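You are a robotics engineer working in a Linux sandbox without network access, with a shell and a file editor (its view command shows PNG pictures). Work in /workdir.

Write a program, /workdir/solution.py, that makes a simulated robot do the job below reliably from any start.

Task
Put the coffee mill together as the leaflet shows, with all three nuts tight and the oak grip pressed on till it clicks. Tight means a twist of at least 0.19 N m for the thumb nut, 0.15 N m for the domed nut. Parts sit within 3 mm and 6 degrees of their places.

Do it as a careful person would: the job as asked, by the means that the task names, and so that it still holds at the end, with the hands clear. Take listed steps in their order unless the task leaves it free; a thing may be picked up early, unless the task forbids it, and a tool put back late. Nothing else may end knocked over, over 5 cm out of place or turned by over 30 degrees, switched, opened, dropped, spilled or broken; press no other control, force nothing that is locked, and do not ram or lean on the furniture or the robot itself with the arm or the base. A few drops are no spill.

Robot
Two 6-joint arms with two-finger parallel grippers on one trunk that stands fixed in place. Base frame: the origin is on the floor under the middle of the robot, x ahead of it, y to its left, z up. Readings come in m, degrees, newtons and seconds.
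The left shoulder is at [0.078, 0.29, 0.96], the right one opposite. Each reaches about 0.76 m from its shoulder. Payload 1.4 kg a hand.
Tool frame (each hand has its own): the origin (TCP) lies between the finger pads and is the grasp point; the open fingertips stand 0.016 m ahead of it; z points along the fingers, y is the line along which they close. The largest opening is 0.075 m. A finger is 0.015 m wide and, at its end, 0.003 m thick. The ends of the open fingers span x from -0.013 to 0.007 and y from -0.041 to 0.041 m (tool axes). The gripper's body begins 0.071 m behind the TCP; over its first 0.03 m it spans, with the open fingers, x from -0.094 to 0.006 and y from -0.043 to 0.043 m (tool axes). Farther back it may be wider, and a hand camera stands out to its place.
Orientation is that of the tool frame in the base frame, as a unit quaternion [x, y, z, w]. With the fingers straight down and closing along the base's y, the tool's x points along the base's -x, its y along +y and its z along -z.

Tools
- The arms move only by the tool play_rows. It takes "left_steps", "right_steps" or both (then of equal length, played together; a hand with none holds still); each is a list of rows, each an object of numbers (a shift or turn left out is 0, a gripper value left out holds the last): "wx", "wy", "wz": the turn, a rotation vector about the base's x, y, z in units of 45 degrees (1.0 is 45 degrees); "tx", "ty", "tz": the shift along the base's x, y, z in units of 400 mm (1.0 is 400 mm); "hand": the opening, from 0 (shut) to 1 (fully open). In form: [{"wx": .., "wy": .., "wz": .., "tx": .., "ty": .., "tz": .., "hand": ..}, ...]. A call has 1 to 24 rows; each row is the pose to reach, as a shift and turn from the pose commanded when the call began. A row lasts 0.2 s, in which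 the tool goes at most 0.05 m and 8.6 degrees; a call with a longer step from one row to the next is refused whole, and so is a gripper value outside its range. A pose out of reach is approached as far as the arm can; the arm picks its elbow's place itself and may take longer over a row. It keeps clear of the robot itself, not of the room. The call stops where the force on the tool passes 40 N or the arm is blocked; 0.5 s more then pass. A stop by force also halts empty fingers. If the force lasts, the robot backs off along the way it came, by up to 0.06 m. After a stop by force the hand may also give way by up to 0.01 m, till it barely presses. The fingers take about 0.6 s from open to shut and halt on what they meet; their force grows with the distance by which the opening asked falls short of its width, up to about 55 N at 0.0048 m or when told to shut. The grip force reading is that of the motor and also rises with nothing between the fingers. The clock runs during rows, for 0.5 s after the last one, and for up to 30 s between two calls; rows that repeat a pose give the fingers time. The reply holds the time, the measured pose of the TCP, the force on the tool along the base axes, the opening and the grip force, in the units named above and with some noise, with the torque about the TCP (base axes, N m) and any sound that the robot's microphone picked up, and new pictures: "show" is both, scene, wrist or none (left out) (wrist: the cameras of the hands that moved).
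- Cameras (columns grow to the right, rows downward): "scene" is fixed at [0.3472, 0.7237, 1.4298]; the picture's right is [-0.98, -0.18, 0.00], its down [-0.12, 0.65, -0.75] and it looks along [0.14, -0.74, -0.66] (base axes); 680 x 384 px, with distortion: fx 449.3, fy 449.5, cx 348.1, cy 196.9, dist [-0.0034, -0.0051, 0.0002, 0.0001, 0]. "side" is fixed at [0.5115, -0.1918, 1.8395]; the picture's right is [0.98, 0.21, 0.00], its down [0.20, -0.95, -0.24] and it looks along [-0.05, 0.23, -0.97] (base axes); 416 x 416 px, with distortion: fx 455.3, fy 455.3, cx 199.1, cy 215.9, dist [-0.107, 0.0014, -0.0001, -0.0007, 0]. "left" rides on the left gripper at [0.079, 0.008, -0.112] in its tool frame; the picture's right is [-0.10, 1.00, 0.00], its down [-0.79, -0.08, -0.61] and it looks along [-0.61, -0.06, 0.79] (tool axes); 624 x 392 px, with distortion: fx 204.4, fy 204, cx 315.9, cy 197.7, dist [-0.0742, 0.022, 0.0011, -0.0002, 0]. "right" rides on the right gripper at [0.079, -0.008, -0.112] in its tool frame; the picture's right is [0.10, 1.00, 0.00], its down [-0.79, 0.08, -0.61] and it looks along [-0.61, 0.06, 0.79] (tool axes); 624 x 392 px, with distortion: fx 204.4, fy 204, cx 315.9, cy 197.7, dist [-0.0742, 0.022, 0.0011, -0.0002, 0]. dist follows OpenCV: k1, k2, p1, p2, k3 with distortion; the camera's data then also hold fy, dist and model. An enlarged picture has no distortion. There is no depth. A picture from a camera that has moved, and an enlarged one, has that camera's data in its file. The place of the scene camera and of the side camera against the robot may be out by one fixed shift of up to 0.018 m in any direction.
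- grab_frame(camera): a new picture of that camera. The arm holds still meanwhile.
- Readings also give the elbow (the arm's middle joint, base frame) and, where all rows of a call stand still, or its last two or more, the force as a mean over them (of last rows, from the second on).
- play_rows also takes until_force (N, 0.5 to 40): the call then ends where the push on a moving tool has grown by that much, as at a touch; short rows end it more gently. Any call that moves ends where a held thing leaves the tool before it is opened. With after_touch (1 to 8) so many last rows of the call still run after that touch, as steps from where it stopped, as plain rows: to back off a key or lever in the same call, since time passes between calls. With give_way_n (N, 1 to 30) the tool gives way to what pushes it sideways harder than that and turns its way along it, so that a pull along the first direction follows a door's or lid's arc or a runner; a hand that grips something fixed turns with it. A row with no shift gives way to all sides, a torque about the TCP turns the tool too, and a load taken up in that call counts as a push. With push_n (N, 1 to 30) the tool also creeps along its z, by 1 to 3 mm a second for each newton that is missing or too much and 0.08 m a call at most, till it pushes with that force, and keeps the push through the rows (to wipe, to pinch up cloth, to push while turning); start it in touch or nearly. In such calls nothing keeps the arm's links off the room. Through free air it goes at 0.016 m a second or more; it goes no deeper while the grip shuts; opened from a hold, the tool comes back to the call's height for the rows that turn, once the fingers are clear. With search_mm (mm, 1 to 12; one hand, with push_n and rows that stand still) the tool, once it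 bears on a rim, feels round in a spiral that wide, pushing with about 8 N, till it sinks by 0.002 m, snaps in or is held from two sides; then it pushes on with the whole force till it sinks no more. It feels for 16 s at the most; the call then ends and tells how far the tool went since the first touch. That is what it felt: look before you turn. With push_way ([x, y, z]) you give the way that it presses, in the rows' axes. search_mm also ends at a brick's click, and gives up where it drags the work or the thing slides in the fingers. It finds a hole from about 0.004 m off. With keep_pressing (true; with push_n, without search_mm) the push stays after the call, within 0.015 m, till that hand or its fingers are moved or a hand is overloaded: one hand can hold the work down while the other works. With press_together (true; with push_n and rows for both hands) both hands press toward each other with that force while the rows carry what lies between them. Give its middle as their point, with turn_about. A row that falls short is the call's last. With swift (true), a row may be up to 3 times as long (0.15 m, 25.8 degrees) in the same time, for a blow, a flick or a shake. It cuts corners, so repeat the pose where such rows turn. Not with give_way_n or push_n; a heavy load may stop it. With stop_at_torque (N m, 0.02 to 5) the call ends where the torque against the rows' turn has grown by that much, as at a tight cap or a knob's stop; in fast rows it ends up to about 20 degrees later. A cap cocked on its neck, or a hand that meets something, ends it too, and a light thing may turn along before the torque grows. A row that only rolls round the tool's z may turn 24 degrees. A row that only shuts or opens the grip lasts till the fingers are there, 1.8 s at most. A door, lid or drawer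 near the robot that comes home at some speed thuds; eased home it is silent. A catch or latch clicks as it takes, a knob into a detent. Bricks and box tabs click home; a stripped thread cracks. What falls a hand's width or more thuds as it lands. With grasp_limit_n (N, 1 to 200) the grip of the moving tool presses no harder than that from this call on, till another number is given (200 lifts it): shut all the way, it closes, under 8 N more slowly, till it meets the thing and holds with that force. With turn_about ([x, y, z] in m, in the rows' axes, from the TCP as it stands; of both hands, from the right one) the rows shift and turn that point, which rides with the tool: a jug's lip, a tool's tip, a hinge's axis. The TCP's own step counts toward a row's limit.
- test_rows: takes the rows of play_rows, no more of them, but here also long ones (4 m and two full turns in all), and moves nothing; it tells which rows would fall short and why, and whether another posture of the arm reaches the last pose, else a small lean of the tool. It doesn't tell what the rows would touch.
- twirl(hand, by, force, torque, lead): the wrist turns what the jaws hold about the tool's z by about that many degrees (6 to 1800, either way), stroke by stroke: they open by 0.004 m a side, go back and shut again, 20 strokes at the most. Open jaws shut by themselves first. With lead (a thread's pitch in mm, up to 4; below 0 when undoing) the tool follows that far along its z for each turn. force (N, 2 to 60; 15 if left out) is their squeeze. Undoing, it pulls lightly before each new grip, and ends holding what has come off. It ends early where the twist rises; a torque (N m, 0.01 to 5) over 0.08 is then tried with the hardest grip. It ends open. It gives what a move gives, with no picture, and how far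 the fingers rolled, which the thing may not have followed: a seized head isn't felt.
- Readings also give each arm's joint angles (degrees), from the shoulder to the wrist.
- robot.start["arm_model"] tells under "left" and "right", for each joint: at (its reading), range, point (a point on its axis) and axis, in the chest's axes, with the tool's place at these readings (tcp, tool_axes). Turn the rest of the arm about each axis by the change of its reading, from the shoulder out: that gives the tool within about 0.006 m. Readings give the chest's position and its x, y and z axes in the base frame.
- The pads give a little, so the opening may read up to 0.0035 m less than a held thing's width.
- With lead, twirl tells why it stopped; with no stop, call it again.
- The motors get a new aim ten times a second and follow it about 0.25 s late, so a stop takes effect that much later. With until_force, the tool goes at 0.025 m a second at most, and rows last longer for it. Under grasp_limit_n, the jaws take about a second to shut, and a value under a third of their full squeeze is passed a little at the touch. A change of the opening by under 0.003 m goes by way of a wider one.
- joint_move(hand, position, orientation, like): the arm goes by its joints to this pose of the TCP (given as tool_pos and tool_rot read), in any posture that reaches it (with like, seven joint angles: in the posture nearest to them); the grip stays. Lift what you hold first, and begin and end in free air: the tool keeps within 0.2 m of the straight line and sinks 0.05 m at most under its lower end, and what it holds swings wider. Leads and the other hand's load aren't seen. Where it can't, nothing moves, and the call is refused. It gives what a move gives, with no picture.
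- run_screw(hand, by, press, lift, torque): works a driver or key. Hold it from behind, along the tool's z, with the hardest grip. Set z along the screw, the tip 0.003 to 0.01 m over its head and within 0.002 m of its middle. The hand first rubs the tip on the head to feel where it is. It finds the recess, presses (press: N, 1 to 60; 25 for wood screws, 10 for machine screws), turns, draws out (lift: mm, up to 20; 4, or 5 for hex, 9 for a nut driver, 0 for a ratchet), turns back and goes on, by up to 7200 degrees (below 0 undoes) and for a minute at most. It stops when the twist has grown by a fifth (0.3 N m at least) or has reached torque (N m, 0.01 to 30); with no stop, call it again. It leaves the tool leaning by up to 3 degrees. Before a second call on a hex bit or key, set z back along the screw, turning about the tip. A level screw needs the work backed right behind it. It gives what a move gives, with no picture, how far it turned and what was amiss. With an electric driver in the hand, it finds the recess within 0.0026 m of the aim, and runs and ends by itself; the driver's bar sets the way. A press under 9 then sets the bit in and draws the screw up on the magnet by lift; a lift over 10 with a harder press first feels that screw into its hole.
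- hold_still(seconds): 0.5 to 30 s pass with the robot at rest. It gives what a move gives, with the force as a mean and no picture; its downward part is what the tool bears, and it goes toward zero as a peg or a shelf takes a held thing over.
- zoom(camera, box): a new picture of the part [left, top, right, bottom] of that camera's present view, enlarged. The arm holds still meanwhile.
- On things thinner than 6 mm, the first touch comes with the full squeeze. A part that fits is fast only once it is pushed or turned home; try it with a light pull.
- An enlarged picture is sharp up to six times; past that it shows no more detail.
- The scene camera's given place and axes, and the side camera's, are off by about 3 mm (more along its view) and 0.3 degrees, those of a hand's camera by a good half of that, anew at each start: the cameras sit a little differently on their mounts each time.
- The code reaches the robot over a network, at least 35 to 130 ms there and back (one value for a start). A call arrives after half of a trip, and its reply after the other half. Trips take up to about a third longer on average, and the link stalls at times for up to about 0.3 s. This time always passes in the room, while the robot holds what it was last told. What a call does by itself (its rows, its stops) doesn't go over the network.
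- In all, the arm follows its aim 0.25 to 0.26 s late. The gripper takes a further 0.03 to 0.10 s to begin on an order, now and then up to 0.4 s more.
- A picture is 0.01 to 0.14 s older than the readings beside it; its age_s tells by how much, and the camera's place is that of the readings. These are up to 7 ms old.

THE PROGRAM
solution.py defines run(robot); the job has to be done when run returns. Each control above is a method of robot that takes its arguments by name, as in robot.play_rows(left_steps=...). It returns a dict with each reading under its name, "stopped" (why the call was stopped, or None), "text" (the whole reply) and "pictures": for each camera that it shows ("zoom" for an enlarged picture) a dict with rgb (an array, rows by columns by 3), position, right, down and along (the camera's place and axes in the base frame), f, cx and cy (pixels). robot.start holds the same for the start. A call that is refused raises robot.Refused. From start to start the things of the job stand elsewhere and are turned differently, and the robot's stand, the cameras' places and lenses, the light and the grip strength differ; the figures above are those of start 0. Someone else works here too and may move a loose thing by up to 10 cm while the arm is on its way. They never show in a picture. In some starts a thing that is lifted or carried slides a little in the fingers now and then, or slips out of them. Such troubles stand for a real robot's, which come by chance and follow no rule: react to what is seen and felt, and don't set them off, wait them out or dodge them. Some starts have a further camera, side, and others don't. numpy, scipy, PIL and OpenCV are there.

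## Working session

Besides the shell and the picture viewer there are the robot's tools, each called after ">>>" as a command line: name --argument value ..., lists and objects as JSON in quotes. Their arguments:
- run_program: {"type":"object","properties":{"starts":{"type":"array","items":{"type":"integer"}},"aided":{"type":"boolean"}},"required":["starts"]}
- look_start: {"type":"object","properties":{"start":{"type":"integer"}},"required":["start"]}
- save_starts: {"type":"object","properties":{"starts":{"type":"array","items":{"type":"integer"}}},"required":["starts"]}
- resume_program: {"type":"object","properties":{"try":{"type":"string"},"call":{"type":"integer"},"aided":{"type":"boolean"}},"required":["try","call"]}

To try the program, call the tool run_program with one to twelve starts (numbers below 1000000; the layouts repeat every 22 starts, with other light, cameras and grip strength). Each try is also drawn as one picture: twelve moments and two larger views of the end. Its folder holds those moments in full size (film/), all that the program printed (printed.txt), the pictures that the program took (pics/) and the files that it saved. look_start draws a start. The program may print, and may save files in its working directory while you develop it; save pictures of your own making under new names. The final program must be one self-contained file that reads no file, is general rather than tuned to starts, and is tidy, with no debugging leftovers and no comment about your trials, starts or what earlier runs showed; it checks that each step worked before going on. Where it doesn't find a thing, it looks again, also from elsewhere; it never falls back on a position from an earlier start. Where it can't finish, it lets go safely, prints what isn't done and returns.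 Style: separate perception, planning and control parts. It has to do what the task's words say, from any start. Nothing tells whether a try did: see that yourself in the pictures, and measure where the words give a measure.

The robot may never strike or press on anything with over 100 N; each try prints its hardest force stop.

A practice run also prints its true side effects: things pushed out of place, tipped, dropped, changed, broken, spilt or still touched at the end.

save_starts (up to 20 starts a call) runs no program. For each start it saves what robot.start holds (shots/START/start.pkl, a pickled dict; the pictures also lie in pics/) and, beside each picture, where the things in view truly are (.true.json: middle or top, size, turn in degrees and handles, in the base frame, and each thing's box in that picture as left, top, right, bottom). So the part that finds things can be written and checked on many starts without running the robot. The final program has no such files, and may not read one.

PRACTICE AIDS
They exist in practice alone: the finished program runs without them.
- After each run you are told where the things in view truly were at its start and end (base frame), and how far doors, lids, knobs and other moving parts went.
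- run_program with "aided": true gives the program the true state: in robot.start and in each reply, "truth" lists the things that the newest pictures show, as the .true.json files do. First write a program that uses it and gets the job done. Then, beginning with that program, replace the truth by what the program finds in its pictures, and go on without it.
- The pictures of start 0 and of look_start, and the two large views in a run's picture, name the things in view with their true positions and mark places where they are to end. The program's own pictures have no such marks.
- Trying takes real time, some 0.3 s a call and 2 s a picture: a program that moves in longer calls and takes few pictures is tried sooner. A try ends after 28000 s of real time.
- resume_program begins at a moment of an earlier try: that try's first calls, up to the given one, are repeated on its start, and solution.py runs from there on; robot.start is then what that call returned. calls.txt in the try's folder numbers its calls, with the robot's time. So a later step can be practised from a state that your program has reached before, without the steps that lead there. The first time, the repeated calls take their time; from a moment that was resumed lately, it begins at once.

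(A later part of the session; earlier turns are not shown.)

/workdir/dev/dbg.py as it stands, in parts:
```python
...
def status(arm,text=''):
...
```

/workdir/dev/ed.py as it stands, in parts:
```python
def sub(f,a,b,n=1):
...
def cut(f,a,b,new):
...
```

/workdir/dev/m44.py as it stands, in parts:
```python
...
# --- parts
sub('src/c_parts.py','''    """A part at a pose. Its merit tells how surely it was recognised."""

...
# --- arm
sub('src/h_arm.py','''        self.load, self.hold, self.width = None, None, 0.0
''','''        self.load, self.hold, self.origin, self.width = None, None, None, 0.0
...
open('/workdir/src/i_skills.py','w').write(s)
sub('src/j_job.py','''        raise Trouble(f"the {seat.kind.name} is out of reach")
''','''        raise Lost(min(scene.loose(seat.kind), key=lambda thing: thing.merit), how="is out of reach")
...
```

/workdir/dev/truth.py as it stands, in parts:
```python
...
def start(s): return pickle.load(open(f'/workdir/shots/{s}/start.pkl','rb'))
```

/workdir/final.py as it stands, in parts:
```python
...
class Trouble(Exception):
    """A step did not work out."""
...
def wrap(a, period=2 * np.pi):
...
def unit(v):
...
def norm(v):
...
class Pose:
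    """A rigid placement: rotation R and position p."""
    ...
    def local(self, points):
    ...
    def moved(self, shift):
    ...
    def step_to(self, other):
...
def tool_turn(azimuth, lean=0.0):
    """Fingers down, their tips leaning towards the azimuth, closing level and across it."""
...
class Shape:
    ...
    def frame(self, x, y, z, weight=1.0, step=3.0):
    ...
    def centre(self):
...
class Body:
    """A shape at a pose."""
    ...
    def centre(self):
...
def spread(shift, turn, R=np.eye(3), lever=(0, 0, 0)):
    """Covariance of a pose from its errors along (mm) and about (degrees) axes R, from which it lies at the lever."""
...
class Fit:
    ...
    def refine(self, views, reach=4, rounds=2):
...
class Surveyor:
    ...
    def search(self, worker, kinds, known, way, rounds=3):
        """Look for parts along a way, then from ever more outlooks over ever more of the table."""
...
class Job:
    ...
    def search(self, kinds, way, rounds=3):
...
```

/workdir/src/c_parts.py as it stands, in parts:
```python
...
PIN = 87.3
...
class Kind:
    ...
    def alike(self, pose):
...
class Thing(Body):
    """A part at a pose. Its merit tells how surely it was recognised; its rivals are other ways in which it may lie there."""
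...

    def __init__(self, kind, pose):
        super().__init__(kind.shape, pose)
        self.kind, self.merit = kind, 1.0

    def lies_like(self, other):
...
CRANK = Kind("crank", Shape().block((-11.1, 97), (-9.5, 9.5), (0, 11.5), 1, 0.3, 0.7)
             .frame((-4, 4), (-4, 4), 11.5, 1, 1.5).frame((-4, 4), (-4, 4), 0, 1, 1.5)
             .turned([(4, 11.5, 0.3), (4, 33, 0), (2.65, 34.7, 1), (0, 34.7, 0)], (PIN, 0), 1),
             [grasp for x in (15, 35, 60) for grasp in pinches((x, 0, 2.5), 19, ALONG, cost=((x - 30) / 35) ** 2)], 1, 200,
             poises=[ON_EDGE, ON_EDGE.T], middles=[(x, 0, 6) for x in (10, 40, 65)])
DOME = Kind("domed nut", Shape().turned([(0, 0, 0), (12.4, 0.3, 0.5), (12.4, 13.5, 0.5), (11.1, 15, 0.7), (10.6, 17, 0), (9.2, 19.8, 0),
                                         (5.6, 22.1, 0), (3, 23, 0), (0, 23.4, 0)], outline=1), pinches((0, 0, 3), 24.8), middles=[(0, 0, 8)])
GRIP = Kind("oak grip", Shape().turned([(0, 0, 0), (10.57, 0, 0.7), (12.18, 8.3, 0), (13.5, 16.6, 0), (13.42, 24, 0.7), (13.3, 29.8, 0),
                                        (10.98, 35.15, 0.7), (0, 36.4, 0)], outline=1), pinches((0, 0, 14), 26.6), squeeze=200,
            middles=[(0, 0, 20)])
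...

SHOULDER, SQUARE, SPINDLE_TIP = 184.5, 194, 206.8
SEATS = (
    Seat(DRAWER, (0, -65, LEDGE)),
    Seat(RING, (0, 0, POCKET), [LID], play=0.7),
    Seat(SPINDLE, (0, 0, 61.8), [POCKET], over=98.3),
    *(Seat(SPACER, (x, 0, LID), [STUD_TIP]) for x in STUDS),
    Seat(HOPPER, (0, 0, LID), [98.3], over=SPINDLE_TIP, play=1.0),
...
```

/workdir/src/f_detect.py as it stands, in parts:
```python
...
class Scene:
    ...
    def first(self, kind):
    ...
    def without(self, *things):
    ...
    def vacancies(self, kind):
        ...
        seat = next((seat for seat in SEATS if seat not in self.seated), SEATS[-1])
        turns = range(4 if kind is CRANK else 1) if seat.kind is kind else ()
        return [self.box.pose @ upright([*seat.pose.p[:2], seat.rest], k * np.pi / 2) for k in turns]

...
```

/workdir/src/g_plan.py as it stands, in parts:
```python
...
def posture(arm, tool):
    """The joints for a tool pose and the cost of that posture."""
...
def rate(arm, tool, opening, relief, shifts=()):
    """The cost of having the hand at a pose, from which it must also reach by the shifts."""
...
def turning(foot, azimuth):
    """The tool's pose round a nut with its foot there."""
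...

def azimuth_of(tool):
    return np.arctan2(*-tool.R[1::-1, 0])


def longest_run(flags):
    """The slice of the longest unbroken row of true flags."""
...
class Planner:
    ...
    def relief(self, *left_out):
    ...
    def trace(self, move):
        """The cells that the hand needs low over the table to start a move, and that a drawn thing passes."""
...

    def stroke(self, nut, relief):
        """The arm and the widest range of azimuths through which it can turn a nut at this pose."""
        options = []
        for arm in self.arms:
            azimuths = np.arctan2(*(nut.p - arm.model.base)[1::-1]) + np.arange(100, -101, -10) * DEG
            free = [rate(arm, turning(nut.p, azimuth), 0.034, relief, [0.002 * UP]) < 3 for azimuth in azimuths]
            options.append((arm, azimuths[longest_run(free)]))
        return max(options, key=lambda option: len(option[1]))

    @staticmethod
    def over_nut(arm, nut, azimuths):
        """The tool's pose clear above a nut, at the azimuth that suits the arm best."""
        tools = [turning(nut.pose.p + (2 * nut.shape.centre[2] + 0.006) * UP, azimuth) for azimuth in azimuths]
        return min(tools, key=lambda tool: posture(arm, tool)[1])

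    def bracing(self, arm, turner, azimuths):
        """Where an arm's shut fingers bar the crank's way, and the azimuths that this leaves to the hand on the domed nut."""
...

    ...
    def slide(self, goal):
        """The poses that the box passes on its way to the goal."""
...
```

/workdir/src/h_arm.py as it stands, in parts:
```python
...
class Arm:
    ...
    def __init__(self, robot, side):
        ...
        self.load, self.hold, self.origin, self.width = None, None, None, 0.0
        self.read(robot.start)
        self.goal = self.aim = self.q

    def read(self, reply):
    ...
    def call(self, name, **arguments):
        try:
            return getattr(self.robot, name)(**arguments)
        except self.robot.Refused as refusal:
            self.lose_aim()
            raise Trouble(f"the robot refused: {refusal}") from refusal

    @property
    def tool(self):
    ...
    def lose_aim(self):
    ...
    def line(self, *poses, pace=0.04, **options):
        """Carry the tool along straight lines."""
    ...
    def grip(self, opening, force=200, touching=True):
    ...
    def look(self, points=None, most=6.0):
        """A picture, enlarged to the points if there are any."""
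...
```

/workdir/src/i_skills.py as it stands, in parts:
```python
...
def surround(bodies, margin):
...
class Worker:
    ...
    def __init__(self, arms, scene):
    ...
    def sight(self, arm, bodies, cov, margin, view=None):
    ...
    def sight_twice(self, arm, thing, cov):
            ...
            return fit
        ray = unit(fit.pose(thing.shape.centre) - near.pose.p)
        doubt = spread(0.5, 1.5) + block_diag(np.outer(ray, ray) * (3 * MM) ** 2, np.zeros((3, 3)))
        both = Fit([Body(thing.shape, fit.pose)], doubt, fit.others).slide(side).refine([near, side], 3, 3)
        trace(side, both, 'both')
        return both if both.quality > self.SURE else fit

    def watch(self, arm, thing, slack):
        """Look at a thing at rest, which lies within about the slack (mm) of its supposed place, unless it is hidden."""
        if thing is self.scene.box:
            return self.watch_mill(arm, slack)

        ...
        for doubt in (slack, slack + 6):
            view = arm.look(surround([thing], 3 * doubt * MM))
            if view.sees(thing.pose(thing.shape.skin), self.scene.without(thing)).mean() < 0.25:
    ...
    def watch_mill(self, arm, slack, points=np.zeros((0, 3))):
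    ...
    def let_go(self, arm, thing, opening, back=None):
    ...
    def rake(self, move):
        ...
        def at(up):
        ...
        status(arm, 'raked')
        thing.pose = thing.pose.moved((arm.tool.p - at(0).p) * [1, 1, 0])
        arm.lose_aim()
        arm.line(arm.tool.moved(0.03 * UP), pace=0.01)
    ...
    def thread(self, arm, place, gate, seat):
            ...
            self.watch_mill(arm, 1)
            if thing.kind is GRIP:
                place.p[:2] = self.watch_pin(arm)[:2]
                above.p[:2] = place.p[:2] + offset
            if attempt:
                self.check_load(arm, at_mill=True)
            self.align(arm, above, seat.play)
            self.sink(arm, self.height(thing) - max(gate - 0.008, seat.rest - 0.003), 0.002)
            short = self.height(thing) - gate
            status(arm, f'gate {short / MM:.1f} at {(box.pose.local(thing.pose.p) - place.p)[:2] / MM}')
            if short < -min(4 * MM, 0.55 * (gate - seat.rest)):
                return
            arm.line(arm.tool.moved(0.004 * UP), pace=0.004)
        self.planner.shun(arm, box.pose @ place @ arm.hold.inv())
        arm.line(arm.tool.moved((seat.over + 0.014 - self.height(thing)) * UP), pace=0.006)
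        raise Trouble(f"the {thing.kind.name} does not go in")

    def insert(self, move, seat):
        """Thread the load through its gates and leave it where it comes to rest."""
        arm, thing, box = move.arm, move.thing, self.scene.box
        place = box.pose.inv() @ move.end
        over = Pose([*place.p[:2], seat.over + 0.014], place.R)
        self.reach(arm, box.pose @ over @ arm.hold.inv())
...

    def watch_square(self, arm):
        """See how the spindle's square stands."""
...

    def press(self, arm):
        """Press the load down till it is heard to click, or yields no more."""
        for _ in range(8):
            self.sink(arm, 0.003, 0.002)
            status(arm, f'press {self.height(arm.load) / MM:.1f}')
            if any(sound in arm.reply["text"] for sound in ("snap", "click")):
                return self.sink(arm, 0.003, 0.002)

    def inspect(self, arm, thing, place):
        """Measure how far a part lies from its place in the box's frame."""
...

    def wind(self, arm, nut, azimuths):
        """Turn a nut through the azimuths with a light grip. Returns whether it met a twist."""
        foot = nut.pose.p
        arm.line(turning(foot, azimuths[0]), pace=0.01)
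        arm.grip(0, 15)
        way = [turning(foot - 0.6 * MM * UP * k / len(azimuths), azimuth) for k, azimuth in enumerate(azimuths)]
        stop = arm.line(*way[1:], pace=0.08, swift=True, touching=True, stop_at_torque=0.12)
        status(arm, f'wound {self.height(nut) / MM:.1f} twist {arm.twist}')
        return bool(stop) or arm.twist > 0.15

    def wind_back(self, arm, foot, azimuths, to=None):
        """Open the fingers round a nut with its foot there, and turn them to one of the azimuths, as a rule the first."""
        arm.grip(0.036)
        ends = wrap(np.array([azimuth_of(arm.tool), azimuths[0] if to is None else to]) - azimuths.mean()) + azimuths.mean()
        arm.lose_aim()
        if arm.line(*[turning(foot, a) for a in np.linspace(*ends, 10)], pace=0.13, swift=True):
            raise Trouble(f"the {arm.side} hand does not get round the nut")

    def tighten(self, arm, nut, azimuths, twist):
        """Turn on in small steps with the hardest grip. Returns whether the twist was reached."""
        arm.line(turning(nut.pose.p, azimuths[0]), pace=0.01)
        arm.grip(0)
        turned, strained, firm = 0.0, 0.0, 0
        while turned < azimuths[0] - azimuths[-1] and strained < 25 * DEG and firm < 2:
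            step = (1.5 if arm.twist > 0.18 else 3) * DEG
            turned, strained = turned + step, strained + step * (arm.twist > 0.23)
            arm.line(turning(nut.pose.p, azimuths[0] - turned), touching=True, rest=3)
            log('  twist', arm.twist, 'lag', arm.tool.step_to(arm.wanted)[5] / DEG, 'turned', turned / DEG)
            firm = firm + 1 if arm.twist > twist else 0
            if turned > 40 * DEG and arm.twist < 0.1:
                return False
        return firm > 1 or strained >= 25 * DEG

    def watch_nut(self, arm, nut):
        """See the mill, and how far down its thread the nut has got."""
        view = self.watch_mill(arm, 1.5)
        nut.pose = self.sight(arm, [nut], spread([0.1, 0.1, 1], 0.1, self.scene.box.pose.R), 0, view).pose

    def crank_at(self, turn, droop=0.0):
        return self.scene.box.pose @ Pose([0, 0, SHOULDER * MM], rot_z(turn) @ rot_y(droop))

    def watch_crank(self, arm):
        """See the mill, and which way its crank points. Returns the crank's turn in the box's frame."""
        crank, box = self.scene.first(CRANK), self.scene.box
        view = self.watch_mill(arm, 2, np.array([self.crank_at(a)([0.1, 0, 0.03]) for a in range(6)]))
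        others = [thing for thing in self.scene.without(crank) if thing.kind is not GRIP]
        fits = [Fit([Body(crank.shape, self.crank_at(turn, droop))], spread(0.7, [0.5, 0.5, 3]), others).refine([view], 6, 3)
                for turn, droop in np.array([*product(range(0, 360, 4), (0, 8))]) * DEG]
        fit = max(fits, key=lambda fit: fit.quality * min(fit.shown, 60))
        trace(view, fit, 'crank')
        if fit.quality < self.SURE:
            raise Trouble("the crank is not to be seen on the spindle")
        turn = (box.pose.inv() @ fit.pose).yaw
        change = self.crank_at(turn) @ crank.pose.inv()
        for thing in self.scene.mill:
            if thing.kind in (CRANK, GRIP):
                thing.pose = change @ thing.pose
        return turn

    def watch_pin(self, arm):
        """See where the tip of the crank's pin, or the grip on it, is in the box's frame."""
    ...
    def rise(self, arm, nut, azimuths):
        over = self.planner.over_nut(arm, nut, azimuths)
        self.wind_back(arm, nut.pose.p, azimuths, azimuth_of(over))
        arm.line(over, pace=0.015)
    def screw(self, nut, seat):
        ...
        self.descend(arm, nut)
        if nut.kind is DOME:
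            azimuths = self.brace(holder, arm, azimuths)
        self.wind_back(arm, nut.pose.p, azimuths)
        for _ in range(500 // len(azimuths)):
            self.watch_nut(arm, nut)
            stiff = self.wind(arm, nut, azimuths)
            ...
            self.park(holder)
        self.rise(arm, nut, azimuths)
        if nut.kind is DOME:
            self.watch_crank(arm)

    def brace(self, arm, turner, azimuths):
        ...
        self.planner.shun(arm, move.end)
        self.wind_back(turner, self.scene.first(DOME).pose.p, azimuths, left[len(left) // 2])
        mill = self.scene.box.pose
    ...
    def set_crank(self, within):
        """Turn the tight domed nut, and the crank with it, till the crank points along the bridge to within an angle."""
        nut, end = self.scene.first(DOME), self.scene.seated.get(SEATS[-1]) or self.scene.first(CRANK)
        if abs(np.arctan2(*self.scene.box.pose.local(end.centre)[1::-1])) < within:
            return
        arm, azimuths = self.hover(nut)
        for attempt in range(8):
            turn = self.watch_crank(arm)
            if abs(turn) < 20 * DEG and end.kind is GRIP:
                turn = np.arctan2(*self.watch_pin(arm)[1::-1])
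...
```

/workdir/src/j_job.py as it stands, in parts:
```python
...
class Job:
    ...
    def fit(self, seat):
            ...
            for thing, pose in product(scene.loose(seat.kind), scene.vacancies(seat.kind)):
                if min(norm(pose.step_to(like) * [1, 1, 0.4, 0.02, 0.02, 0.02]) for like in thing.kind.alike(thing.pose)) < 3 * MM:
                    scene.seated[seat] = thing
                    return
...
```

```bash
cd /workdir; cat > dev/q5.py <<'E'
import re,glob,sys
for f in sorted(sum((glob.glob(f'/workdir/runs/{p}_*/log.txt') for p in sys.argv[1].split(',')),[])):
    out=[];tw=[];row=None;n=0;stops=0;hs=[]
    for l in open(f):
        l=re.sub(' +',' ',l.strip())
        m=re.match(r'\d+ wound ([\d.]+) twist (-?[\d.]+)(.*)',l)
        if m:
            r=re.search(r'row (\d+)',m[3]);row=int(r[1]) if r else None;tw=[];n+=1;stops+=bool(r);hs.append(float(m[1]))
        m=re.match(r'\d+ twist (-?[\d.]+) lag \S+ turned (\S+)',l)
        if m: tw.append((float(m[1]),float(m[2])))
        m=re.match(r'\d+ TIGHT (\S+)',l)
        if m and tw:
            a=next((a for t,a in tw if t>.1),None)
            out.append(f'h{hs[0]:.0f}>{m[1][:5]} n{n} s{stops} row {row} rise@{a:.0f} end@{tw[-1][1]:.0f} {tw[-1][0]:.2f}');n=stops=0;hs=[]
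    if out: print(f.split('/')[-2][9:].ljust(4),' | '.join(o.ljust(48) for o in out))
E
python dev/q5.py 036,037,038,041; grep -n "forgotten\|doubts" src/*.py
```

```text
26   h148>141.6 n19 s1 row 8 rise@3 end@26 0.35       | h148>142.4 n13 s1 row 16 rise@3 end@38 0.39     
29   h148>140.7 n14 s1 row 16 rise@6 end@28 0.43      | h148>141.6 n18 s1 row 3 rise@3 end@22 0.37       | h201>195.1 n34 s2 row 3 rise@6 end@27 0.45      
45   h147>141.0 n12 s1 row 19 rise@3 end@21 0.30      | h146>140.1 n19 s1 row 6 rise@6 end@26 0.34      
46   h148>140.8 n20 s1 row 11 rise@6 end@26 0.33      | h148>141.6 n13 s1 row 4 rise@6 end@26 0.36      
47   h147>141.5 n22 s1 row 11 rise@6 end@28 0.30      | h148>142.0 n12 s1 row 17 rise@6 end@28 0.35     
50   h147>141.5 n25 s1 row 6 rise@3 end@40 0.38       | h148>142.2 n13 s1 row 4 rise@3 end@28 0.43       | h201>195.1 n13 s1 row 11 rise@6 end@92 0.30     
59   h148>141.3 n12 s1 row 19 rise@9 end@26 0.35      | h148>140.6 n20 s1 row 12 rise@6 end@24 0.32      | h201>195.0 n12 s1 row 12 rise@15 end@84 0.39    
64   h147>141.0 n11 s1 row 21 rise@3 end@28 0.33      | h148>141.4 n14 s1 row 13 rise@3 end@27 0.31     
154  h148>141.5 n17 s1 row 13 rise@6 end@30 0.32      | h148>141.0 n15 s1 row 2 rise@3 end@12 0.30       | h202>193.1 n11 s1 row 5 rise@36 end@45 0.31     
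158  h148>141.6 n19 s1 row 8 rise@6 end@27 0.40       | h147>142.5 n13 s1 row 17 rise@9 end@45 0.33     
159  h148>141.4 n11 s1 row 20 rise@12 end@30 0.33     | h147>140.8 n22 s1 row 11 rise@6 end@27 0.36      | h202>194.6 n12 s1 row 8 rise@12 end@87 0.41     
161  h148>141.3 n13 s1 row 16 rise@3 end@30 0.37      | h147>141.0 n17 s1 row 13 rise@6 end@33 0.31      | h202>195.4 n12 s1 row 6 rise@12 end@75 0.32     
162  h147>141.0 n18 s1 row 5 rise@6 end@24 0.35       | h147>140.7 n12 s1 row 4 rise@6 end@26 0.33       | h201>193.5 n12 s1 row 10 rise@18 end@94 0.39    
163  h148>141.5 n13 s1 row 4 rise@3 end@22 0.34       | h148>140.6 n19 s1 row 7 rise@3 end@24 0.33       | h201>192.1 n13 s2 row 18 rise@6 end@40 0.33     
164  h148>141.2 n13 s1 row 17 rise@6 end@30 0.31      | h148>140.8 n19 s1 row 6 rise@3 end@22 0.31       | h202>195.5 n13 s1 row 16 rise@15 end@57 0.44    
165  h148>141.5 n12 s1 row 4 rise@6 end@27 0.33       | h148>141.0 n20 s1 row 11 rise@6 end@26 0.38      | h202>195.7 n13 s1 row 9 rise@15 end@76 0.38     
168  h147>141.4 n12 s1 row 19 rise@3 end@24 0.30      | h148>141.0 n20 s1 row 12 rise@9 end@27 0.38      | h202>193.5 n24 s11 row 12 rise@9 end@69 0.29    
170  h148>139.9 n22 s1 row 10 rise@3 end@56 0.40      | h147>140.6 n12 s1 row 14 rise@3 end@28 0.33      | h202>194.8 n12 s1 row 5 rise@12 end@70 0.39     
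171  h148>142.2 n18 s1 row 3 rise@9 end@42 0.36       | h148>141.2 n11 s1 row 20 rise@3 end@30 0.36      | h202>195.6 n13 s1 row 16 rise@12 end@78 0.38    
173  h147>140.6 n12 s1 row 19 rise@9 end@26 0.30      | h147>140.6 n20 s1 row 11 rise@3 end@27 0.36      | h202>195.3 n13 s1 row 16 rise@18 end@80 0.30    
src/f_detect.py:400:        return thing.merit * 0.8 ** self.scene.doubts(thing)
src/f_detect.py:444:        self.seated, self.forgotten = {}, []
src/f_detect.py:465:        self.forgotten.append(thing)
src/f_detect.py:467:    def doubts(self, thing):
src/f_detect.py:469:        return sum(1 if other.lies_like(thing) else 0.5 for other in self.forgotten
src/i_skills.py:82:        if self.scene.doubts(thing) < 2:
```

```bash
cd /workdir; grep -n "turning(\|\.stroke(\|over_nut" src/*.py dev/dry.py | cut -c1-170; cat dev/dry.py; cat dev/dd.sh
```

```text
src/g_plan.py:137:def turning(foot, azimuth):
src/g_plan.py:457:            free = [rate(arm, turning(nut.p, azimuth), 0.034, relief, [0.002 * UP]) < 3 for azimuth in azimuths]
src/g_plan.py:462:    def over_nut(arm, nut, azimuths):
src/g_plan.py:464:        tools = [turning(nut.pose.p + (2 * nut.shape.centre[2] + 0.006) * UP, azimuth) for azimuth in azimuths]
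src/g_plan.py:477:        swept = [figure(turner, turner.calibration.joints(turning(box([0, 0, SPINDLE_TIP * MM - 0.01]), azimuth)), 36) for azimuth in azimuths]
src/g_plan.py:545:                    span = len(self.stroke(goal @ seat.pose.moved(0.008 * UP), relief)[1])
src/i_skills.py:459:        arm.line(turning(foot, azimuths[0]), pace=0.01)
src/i_skills.py:461:        way = [turning(foot - 0.6 * MM * UP * k / len(azimuths), azimuth) for k, azimuth in enumerate(azimuths)]
src/i_skills.py:471:        if arm.line(*[turning(foot, a) for a in np.linspace(*ends, 10)], pace=0.13, swift=True):
src/i_skills.py:476:        arm.line(turning(nut.pose.p, azimuths[0]), pace=0.01)
src/i_skills.py:482:            arm.line(turning(nut.pose.p, azimuths[0] - turned), touching=True, rest=3)
src/i_skills.py:528:        arm, azimuths = self.planner.stroke(nut.pose.moved(0.002 * UP), self.planner.relief(nut))
src/i_skills.py:532:        self.reach(arm, self.planner.over_nut(arm, nut, azimuths), 0.036)
src/i_skills.py:537:        arm.line(turning(nut.pose.p, azimuth_of(arm.tool)), pace=0.01)
src/i_skills.py:540:        over = self.planner.over_nut(arm, nut, azimuths)
src/i_skills.py:612:            arm.line(*[turning(nut.pose.p, first - a) for a in np.linspace(0, turn, 10)[1:]], pace=0.03, touching=True)
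"""planner dry run with an ideal robot"""
from rig import *
import j_job,i_skills
class Fake:
    Refused=RuntimeError
    def __init__(s,start):
        s.start=start;s.K={k:Kinematics(k,start) for k in SIDES};s.q={k:s.K[k].joints(start) for k in SIDES};s.t=0;s.open={k:.075 for k in SIDES};s.width=0
    def play_rows(s,**kw):
        side='left' if 'left_steps' in kw else 'right';K=s.K[side];o=K.forward(s.q[side]);rows=kw[side+'_steps']
        r=rows[-1];P_=o.nudged(np.array([r[k] for k in('tx','ty','tz','wx','wy','wz')])*np.repeat([.4,45*DEG],3))
        s.q[side]=K.inverse(P_);s.t+=.2*len(rows)+.6
        if 'hand' in r: s.open[side]=max(r['hand']*.075,s.width-.001 if 'grasp_limit_n' in kw else 0)
        return {'t':s.t,'stopped':None,'text':'',side+'_opening':s.open[side],side+'_force':[0,0,0],side+'_ft_torque':[0,0,.3],'q':s.q[side]}
Arm.FRICTION=np.zeros(6)+1e-6
_j=Kinematics.joints;Kinematics.joints=lambda s,r:r['q'] if 'q' in r else _j(s,r)
def sight(s,arm,bodies,cov,margin,view=None):
    f=Fit(bodies,cov);f.quality=.8;return f
Worker.sight=sight;Worker.watch_crank=lambda s,a,w=0:0;Worker.watch_pin=lambda s,a:SEATS[-1].pose.p;Worker.press=lambda s,a:0;Worker.sight_twice=lambda s,arm,thing,cov:(s.planner.lookout(s.idle(arm),arm)[0],sight(s,arm,[thing],cov,0))[1];Arm.look=lambda s,*a,**k:None
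Job.ATTEMPTS=1;Worker.watch_square=lambda s,a:0;i_skills.off_colour=lambda *a:0
Worker.watch_mill=lambda s,*a:None;Worker.watch=lambda s,*a:None
Worker.watch_nut=lambda s,arm,nut:setattr(nut,'pose',nut.pose.moved(-3*MM*UP*(s.height(nut)>(.198 if nut.kind is DOME else .144))))
_c=Worker.close_on
def close_on(s,move):
    move.arm.robot.width=move.grasp.width;return _c(s,move)
Worker.close_on=close_on
builtins.status=lambda *a:None;builtins.checkpoint=lambda j:None
builtins.log=lambda *a:dbg.log(*a) if not str(a[0]).startswith(' ') else None
def setup(n):
    job=Job(Fake(truth.start(n)));B=true_bodies(truth.things(n));s=[b for b in B if b.kind is SPINDLE][0];B+=[Thing(RACK,upright([*s.pose.p[:2],TABLE],s.pose.yaw)@Pose([.05,0,0]))]
    f=f'/workdir/maps/{n}.pkl'
    if os.path.exists(f): top,strange=pickle.load(open(f,'rb'))
    else:
        top=np.zeros(FLOOR.shape,np.uint8);FLOOR.paint(top,np.concatenate([b.pose(b.shape.corners) for b in B]),1);top=cv2.dilate(top,disc(10))>0;strange=strange_heights(np.zeros((0,3)),B)
    strange=np.maximum(strange,strange_heights(np.zeros((0,3)),B))
    job.scene=Scene(B,top,strange);job.worker=Worker(job.arms,job.scene);job.planner=job.worker.planner;del job.steps[0]
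    return job
if __name__=='__main__':
    for n in map(int,sys.argv[1:]):
        print('== layout',n);job=setup(n);t=time.process_time()
        try:
            job.run()
            if job.steps: P(open(f'/tmp/dry{n}.pkl','wb')).dump(job.scene)
        except Exception: print(traceback.format_exc()[-700:])
        print('cpu %.0f sim %.0f'%(time.process_time()-t,job.arms[0].robot.t))
#!/bin/bash
# dry runs on two cores
cd /workdir/dev; a=();b=();i=0;for n in "$@"; do if ((i++%2)); then b+=($n); else a+=($n); fi; done
python dry.py ${a[@]} > /tmp/a.txt 2>&1 & python dry.py ${b[@]} > /tmp/b.txt 2>&1; wait; cat /tmp/a.txt /tmp/b.txt | grep -v "^HOVER\|^MOVE\|^BRACE" | sed 's/ 0.74\]/]/g' | cut -c1-170
```

```bash
cd /workdir/dev; cat > m47.py <<'E'
from ed import *
G,I,J,H,C='src/g_plan.py','src/i_skills.py','src/j_job.py','src/h_arm.py','src/c_parts.py'
cut(G,'def turning(foot, azimuth):','def azimuth_of','''def turning(nut, azimuth, rise=0.0):
    """The tool's pose round a nut, with the fingertips clear of what it is screwed down on."""
    return Pose(nut.pose.p + ((0.0225 if nut.kind is DOME else 0.0202) + rise) * UP, tool_turn(azimuth))


''')
cut(G,'    def stroke(self, nut, relief):','    def bracing','''    def stroke(self, nut, relief):
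        """The arm and the widest range of azimuths through which it can turn a nut."""
        options = []
        for arm in self.arms:
            azimuths = np.arctan2(*(nut.pose.p - arm.model.base)[1::-1]) + np.arange(100, -101, -10) * DEG
            free = [rate(arm, turning(nut, azimuth, MM), 0.034, relief, [0.002 * UP]) < 3 for azimuth in azimuths]
            options.append((arm, azimuths[longest_run(free)]))
        return max(options, key=lambda option: len(option[1]))

    @staticmethod
    def over_nut(arm, nut, azimuths):
        """The tool's pose clear above a nut, at the azimuth that suits the arm best."""
        tools = [turning(nut, azimuth, 2 * nut.shape.centre[2] + 0.004) for azimuth in azimuths]
        return min(tools, key=lambda tool: posture(arm, tool)[1])

''')
sub(G,'turning(box([0, 0, SPINDLE_TIP * MM - 0.01]), azimuth)','turning(self.scene.first(DOME), azimuth, -0.004)')
sub(G,'self.stroke(goal @ seat.pose.moved(0.008 * UP), relief)','self.stroke(Thing(seat.kind, goal @ seat.pose.moved(0.006 * UP)), relief)')

sub(H,'''        self.read(robot.start)
        self.goal''','''        self.clicks = 0
        self.read(robot.start)
        self.goal''')
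sub(H,'''            return getattr(self.robot, name)(**arguments)
        except self.robot.Refused as refusal:
            self.lose_aim()
            raise Trouble(f"the robot refused: {refusal}") from refusal
''','''            reply = getattr(self.robot, name)(**arguments)
        except self.robot.Refused as refusal:
            self.lose_aim()
            raise Trouble(f"the robot refused: {refusal}") from refusal
        self.clicks += any(sound in reply["text"] for sound in ("snap", "click"))
        return reply
''')

cut(I,'        ray = unit(fit.pose(thing.shape.centre) - near.pose.p)','    def watch(self, arm, thing, slack)','''        ray = unit(fit.pose(thing.shape.centre) - near.pose.p)
        doubt = spread(0.5, 1.5) + block_diag(np.outer(ray, ray) * (3 * MM) ** 2, np.zeros((3, 3)))
        fits = [Fit([Body(thing.shape, fit.pose)], doubt, fit.others) for _ in range(3)]
        fits[1].pose = fit.pose.moved(ray * (ray @ (fits[2].slide(side).pose.p - fit.pose.p)))
        both = max((start.refine([near, side], 3, 3) for start in fits), key=lambda both: both.merit)
        trace(side, both, 'both')
        return both if both.quality > self.SURE else fit

''')
sub(I,'view = arm.look(surround([thing], 3 * doubt * MM))','view = arm.look(surround([thing, *thing.rivals], 3 * doubt * MM))')
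sub(I,'''        thing.pose = thing.pose.moved((arm.tool.p - at(0).p) * [1, 1, 0])
        arm.lose_aim()''','''        drawn = (arm.tool.p - at(0).p) * [1, 1, 0]
        thing.rivals = [Thing(thing.kind, thing.pose.moved(share * drawn), thing.merit - 0.05) for share in (0, 0.25, 0.5, 0.75)]
        thing.pose = thing.pose.moved(drawn)
        arm.lose_aim()''')
sub(C,'''    def __init__(self, kind, pose):
        super().__init__(kind.shape, pose)
        self.kind, self.merit = kind, 1.0
''','''    def __init__(self, kind, pose, merit=1.0):
        super().__init__(kind.shape, pose)
        self.kind, self.merit = kind, merit
''')
sub(C,'SHOULDER, SQUARE, SPINDLE_TIP = 184.5, 194, 206.8\n','SHOULDER, SQUARE, SPINDLE_TIP = 184.5, 194, 206.8\nON_PIN = Pose(np.array([PIN, 0, 11.5]) * MM)\n')

sub(I,'''        arm, thing, box = move.arm, move.thing, self.scene.box
        place = box.pose.inv() @ move.end
''','''        arm, thing, box = move.arm, move.thing, self.scene.box
        place, arm.clicks = box.pose.inv() @ move.end, 0
''')
cut(I,'''        if thing.kind is GRIP:
            self.press(arm)''','    def watch_square','''        if thing.kind is GRIP:
            self.press(arm, seat)
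        self.let_go(arm, thing, move.grasp.width + 8 * MM)
        if seat not in self.scene.seated:
            self.confirm(arm, thing, seat, place)

    def confirm(self, arm, thing, seat, place):
        """Check that a part has come to rest in its seat."""
        thing.pose = self.scene.box.pose @ Pose([*place.p[:2], seat.rest], place.R)
        miss = self.inspect(arm, thing, place)
        if norm(miss[:2]) > (4.5 if seat.twist else 3) * MM or not -4 * MM < miss[2] < seat.rest - place.p[2] + 4 * MM:
            raise Trouble(f"the {thing.kind.name} is not in its place")
        self.scene.seated[seat] = thing

''')
cut(I,'    def press(self, arm):','    def inspect','''    def press(self, arm, seat):
        """Press the load down till it is heard to click; if it does not, lift it off again."""
        thing = arm.load
        for _ in range(10):
            clicked = arm.clicks > 0
            self.sink(arm, 0.003, 0.002)
            status(arm, f'press {self.height(arm.load) / MM:.1f}')
            if clicked:
                self.scene.seated[seat], arm.load = thing, None
                thing.pose = self.scene.first(CRANK).pose @ ON_PIN
                return
        arm.line(arm.tool.moved((seat.over + 0.014 - self.height(thing)) * UP), pace=0.006)
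        raise Trouble(f"the {thing.kind.name} does not click")

''')
sub(I,'''            clicked = arm.clicks > 0
            self.sink(arm, 0.003, 0.002)
            status(arm, f'press {self.height(arm.load) / MM:.1f}')
            if clicked:
                self.scene''','''            self.sink(arm, 0.003, 0.002)
            status(arm, f'press {self.height(arm.load) / MM:.1f}')
            if arm.clicks:
                self.sink(arm, 0.003, 0.002)
                self.scene''')

cut(I,'    def wind(self, arm, nut, azimuths):','    def crank_at','''    def wind(self, arm, nut, azimuths):
        """Turn a nut through the azimuths with a light grip. Returns whether it met a twist."""
        arm.line(turning(nut, azimuths[0]), pace=0.01)
        arm.grip(0, 15)
        way = [turning(nut, azimuth, -0.6 * MM * k / len(azimuths)) for k, azimuth in enumerate(azimuths)]
        stop = arm.line(*way[1:], pace=0.08, swift=True, touching=True, stop_at_torque=0.12)
        status(arm, f'wound {self.height(nut) / MM:.1f} twist {arm.twist}')
        return bool(stop) or arm.twist > 0.15

    def wind_back(self, arm, nut, azimuths, to=None):
        """Open the fingers round a nut, and turn them to one of the azimuths, as a rule the first."""
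        arm.grip(0.036)
        ends = wrap(np.array([azimuth_of(arm.tool), azimuths[0] if to is None else to]) - azimuths.mean()) + azimuths.mean()
        arm.lose_aim()
        if arm.line(*[turning(nut, a) for a in np.linspace(*ends, 10)], pace=0.13, swift=True):
            raise Trouble(f"the {arm.side} hand does not get round the nut")

    def tighten(self, arm, nut, azimuths, twist):
        """Turn a nut that is down on in small steps with the hardest grip. Returns whether the twist was reached."""
        arm.line(turning(nut, azimuths[0]), pace=0.01)
        arm.grip(0)
        turned, strained, firm = 0.0, 0.0, 0
        while turned < azimuths[0] - azimuths[-1] and strained < 25 * DEG and firm < 2:
            step = (1.5 if arm.twist > 0.18 else 3) * DEG
            turned, strained = turned + step, strained + step * (arm.twist > 0.23)
            arm.line(turning(nut, azimuths[0] - turned), touching=True, rest=3)
            log('  twist', arm.twist, 'lag', arm.tool.step_to(arm.wanted)[5] / DEG, 'turned', turned / DEG)
            firm = firm + 1 if arm.twist > twist else 0
            if turned > 26 * DEG and arm.twist < 0.08:
                return False
        return firm > 1 or strained >= 25 * DEG

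    def watch_nut(self, arm, nut, seat):
        """See the mill, and how far down its thread the nut has got."""
        view = self.watch_mill(arm, 1.5)
        nut.pose = self.sight(arm, [nut], spread([0.1, 0.1, 1], 0.1, self.scene.box.pose.R), 0, view).pose
        nut.pose = nut.pose.moved(max(seat.pose.p[2] - self.height(nut), 0) * UP)

''')
cut(I,'    def watch_crank(self, arm):','    def watch_pin','''    def watch_crank(self, arm):
        """See the mill, and which way its crank points. Returns the crank's turn in the box's frame."""
        crank, box = self.scene.first(CRANK), self.scene.box
        view = self.watch_mill(arm, 2, np.array([self.crank_at(a)([0.1, 0, 0.04]) for a in range(6)]))
        members = [(crank, Pose())] + [(thing, ON_PIN) for thing in self.scene.mill if thing.kind is GRIP]
        others = self.scene.without(*(thing for thing, _ in members))
        fits = [Fit([Body(thing.shape, self.crank_at(turn, droop) @ pose) for thing, pose in members],
                    spread(0.7, [0.5, 0.5, 3]), others).refine([view], 6, 3)
                for turn, droop in np.array([*product(range(0, 360, 4), (0, 8))]) * DEG]
        fit = max(fits, key=lambda fit: fit.quality * min(fit.shown, 60))
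        trace(view, fit, 'crank')
        if fit.quality < self.SURE:
            raise Trouble("the crank is not to be seen on the spindle")
        turn = (box.pose.inv() @ fit.pose).yaw
        for thing, pose in members:
            thing.pose = self.crank_at(turn) @ pose
        return turn

''')
sub(I,'self.planner.stroke(nut.pose.moved(0.002 * UP), self.planner.relief(nut))','self.planner.stroke(nut, self.planner.relief(nut))')
sub(I,'arm.line(turning(nut.pose.p, azimuth_of(arm.tool)), pace=0.01)','arm.line(turning(nut, azimuth_of(arm.tool)), pace=0.01)')
sub(I,'self.wind_back(arm, nut.pose.p,','self.wind_back(arm, nut,',0)
sub(I,'self.wind_back(turner, self.scene.first(DOME).pose.p,','self.wind_back(turner, self.scene.first(DOME),')
sub(I,'turning(nut.pose.p, first - a)','turning(nut, first - a)')
sub(I,'self.watch_nut(arm, nut)','self.watch_nut(arm, nut, seat)',0)
sub(I,'''        self.wind_back(arm, nut, azimuths)
        for _ in range(500 // len(azimuths)):
            self.watch_nut(arm, nut, seat)
''','''        self.wind_back(arm, nut, azimuths)
        post = holder.tool
        for _ in range(500 // len(azimuths)):
            holder.read(arm.reply)
            if nut.kind is DOME and norm(holder.tool.p - post.p) > 6 * MM:
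                log('  REBRACE', (holder.tool.p - post.p) / MM)
                holder.lose_aim()
                holder.line(post, pace=0.005)
            self.watch_nut(arm, nut, seat)
''')
sub(I,'''        if nut.kind is DOME:
            holder.lose_aim()
''','''        if nut.kind is DOME:
            holder.read(arm.reply)
            holder.lose_aim()
''')
sub(I,'''        self.rise(arm, nut, azimuths)
        if nut.kind is DOME:
            self.watch_crank(arm)
''','''        self.rise(arm, nut, azimuths)
''')
sub(I,'''        nut, end = self.scene.first(DOME), self.scene.seated.get(SEATS[-1]) or self.scene.first(CRANK)
        if abs(np.arctan2(*self.scene.box.pose.local(end.centre)[1::-1])) < within:
            return
''','''        nut = self.scene.first(DOME)
''')
sub(I,'if abs(turn) < 20 * DEG and end.kind is GRIP:','if abs(turn) < 20 * DEG and SEATS[-1] in self.scene.seated:')
sub('src/f_detect.py','range(4 if kind is CRANK else 1) if seat.kind is kind else ()','range(4 if kind is CRANK else 1) if seat.kind is kind else ()')
sub(J,'''                if min(norm(pose.step_to(like) * [1, 1, 0.4, 0.02, 0.02, 0.02]) for like in thing.kind.alike(thing.pose)) < 3 * MM:
''','''                miss = min(norm(pose.step_to(like) * [1, 1, 0.4, 0.02, 0.02, 0.02]) for like in thing.kind.alike(thing.pose))
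                if miss < 3 * MM and seat.kind is not GRIP:
''')
sub('dev/dry.py','Worker.press=lambda s,a:0','Arm.clicks=property(lambda s:1,lambda s,v:0)')
sub('dev/dry.py','lambda s,arm,nut:setattr','lambda s,arm,nut,seat:setattr')
sub('dev/dry.py',"return {'t':s.t,","return {**{k+x:v for k in SIDES for x,v in(('_opening',s.open[k]),('_force',[0,0,0]),('_ft_torque',[0,0,.3]))},'qs':dict(s.q),'t':s.t,")
sub('dev/dry.py',"r['q'] if 'q' in r","r['qs'][s.side] if 'q' in r")
E
python m47.py; cd ..; grep -n "rivals" src/*.py | cut -c1-160; sed -n '/def screw/,/def brace/p' src/i_skills.py; dev/dd.sh 0 7
```

```text
src/c_parts.py:145:    """A part at a pose. Its merit tells how surely it was recognised; its rivals are other ways in which it may lie there."""
src/c_parts.py:147:    rivals = ()
src/f_detect.py:392:            if other.merit > thing.merit - 0.15 and overlap(thing, other) and not any(map(other.lies_like, (thing, *thing.rivals))):
src/f_detect.py:393:                thing.rivals += (other,)
src/f_detect.py:485:            for other in (thing, *thing.rivals):
src/i_skills.py:73:            view = arm.look(surround([thing, *thing.rivals], 3 * doubt * MM))
src/i_skills.py:76:            fit, _ = max(((located(guess), guess.merit) for guess in (thing, *thing.rivals)), key=lambda pair: pair[0].quality + pair[1])
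src/i_skills.py:81:                thing.pose, thing.rivals = fit.pose, ()
src/i_skills.py:216:        thing.rivals = [Thing(thing.kind, thing.pose.moved(share * drawn), thing.merit - 0.05) for share in (0, 0.25, 0.5, 0.75)]
    def screw(self, nut, seat):
        """Run a nut down and tighten it. For the domed nut, the other hand keeps the crank from turning."""
        arm, azimuths = self.hover(nut)
        holder = self.idle(arm)
        self.descend(arm, nut)
        if nut.kind is DOME:
            azimuths = self.brace(holder, arm, azimuths)
        self.wind_back(arm, nut, azimuths)
        post = holder.tool
        for _ in range(500 // len(azimuths)):
            holder.read(arm.reply)
            if nut.kind is DOME and norm(holder.tool.p - post.p) > 6 * MM:
                log('  REBRACE', (holder.tool.p - post.p) / MM)
                holder.lose_aim()
                holder.line(post, pace=0.005)
            self.watch_nut(arm, nut, seat)
            stiff = self.wind(arm, nut, azimuths)
            self.wind_back(arm, nut, azimuths)
            if stiff:
                self.watch_nut(arm, nut, seat)
                if self.height(nut) < seat.pose.p[2] + 3.5 * MM:
                    tight = self.tighten(arm, nut, azimuths, seat.twist)
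                    self.wind_back(arm, nut, azimuths)
                    if tight:
                        break
        else:
            raise Trouble(f"the {nut.kind.name} does not get tight")
        self.watch_nut(arm, nut, seat)
        log('  TIGHT', self.height(nut) / MM)
        if nut.kind is DOME:
            holder.read(arm.reply)
            holder.lose_aim()
            holder.line(holder.tool.moved(-0.06 * holder.tool.R[:, 2]), pace=0.015)
            self.park(holder)
        self.rise(arm, nut, azimuths)

    def brace(self, arm, turner, azimuths):
/workdir/src/j_job.py:181: RuntimeWarning: invalid value encountered in arccos
  log('MOVE', seat.kind.name, move.cost, move.arm.side, move.start.p, 'lean', np.arccos(-(move.end @ move.grasp.tool).R[2, 2]) / DEG)
== layout 0
work place 5.48 left [0.42 0.18] -94.00 from [0.53 0.12] -94.00
SHIFT drawer 1.08 left  [0.39 0.3 ] [0.42 0.31] lean 0.26 tilt 0.00
SHIFT crank 0.58 left  [0.41 0.18] [0.36 0.49] lean 10.00 tilt 0.00
SHIFT ring burr 1.70 left  [0.35 0.13] [0.51 0.37] lean 0.26 tilt 0.00
The mill is put together.
cpu 30 sim 620
/workdir/src/j_job.py:181: RuntimeWarning: invalid value encountered in arccos
  log('MOVE', seat.kind.name, move.cost, move.arm.side, move.start.p, 'lean', np.arccos(-(move.end @ move.grasp.tool).R[2, 2]) / DEG)
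== layout 7
work place 4.04 right [ 0.42 -0.18 ] -89.00 from [ 0.51 -0.21 ] -89.00
SHIFT crank 0.58 right  [ 0.38 -0.22 ] [ 0.49 -0.01 ] lean 10.00 tilt 0.00
The mill is put together.
cpu 36 sim 557
```

```bash
cd /workdir; ls; cat solution.py; wc -l src/*.py; ls runs | tail -15
```

```text
cache
dev
final.py
maps
pics
runs
shots
solution.py
src
start0
import sys; sys.path[:0]=['/workdir/dev','/workdir/src']
from rig import *
LIMIT[:]=[8,95*60]
def run(robot): go(robot,None)
   194 src/a_base.py
   189 src/b_shapes.py
   262 src/c_parts.py
   227 src/d_vision.py
   217 src/e_calib.py
   509 src/f_detect.py
   595 src/g_plan.py
   169 src/h_arm.py
   624 src/i_skills.py
   259 src/j_job.py
  3245 total
038_start65
039_start49
040_start49
041_start154
041_start158
041_start159
041_start161
041_start162
041_start163
041_start164
041_start165
041_start168
041_start170
041_start171
041_start173
```

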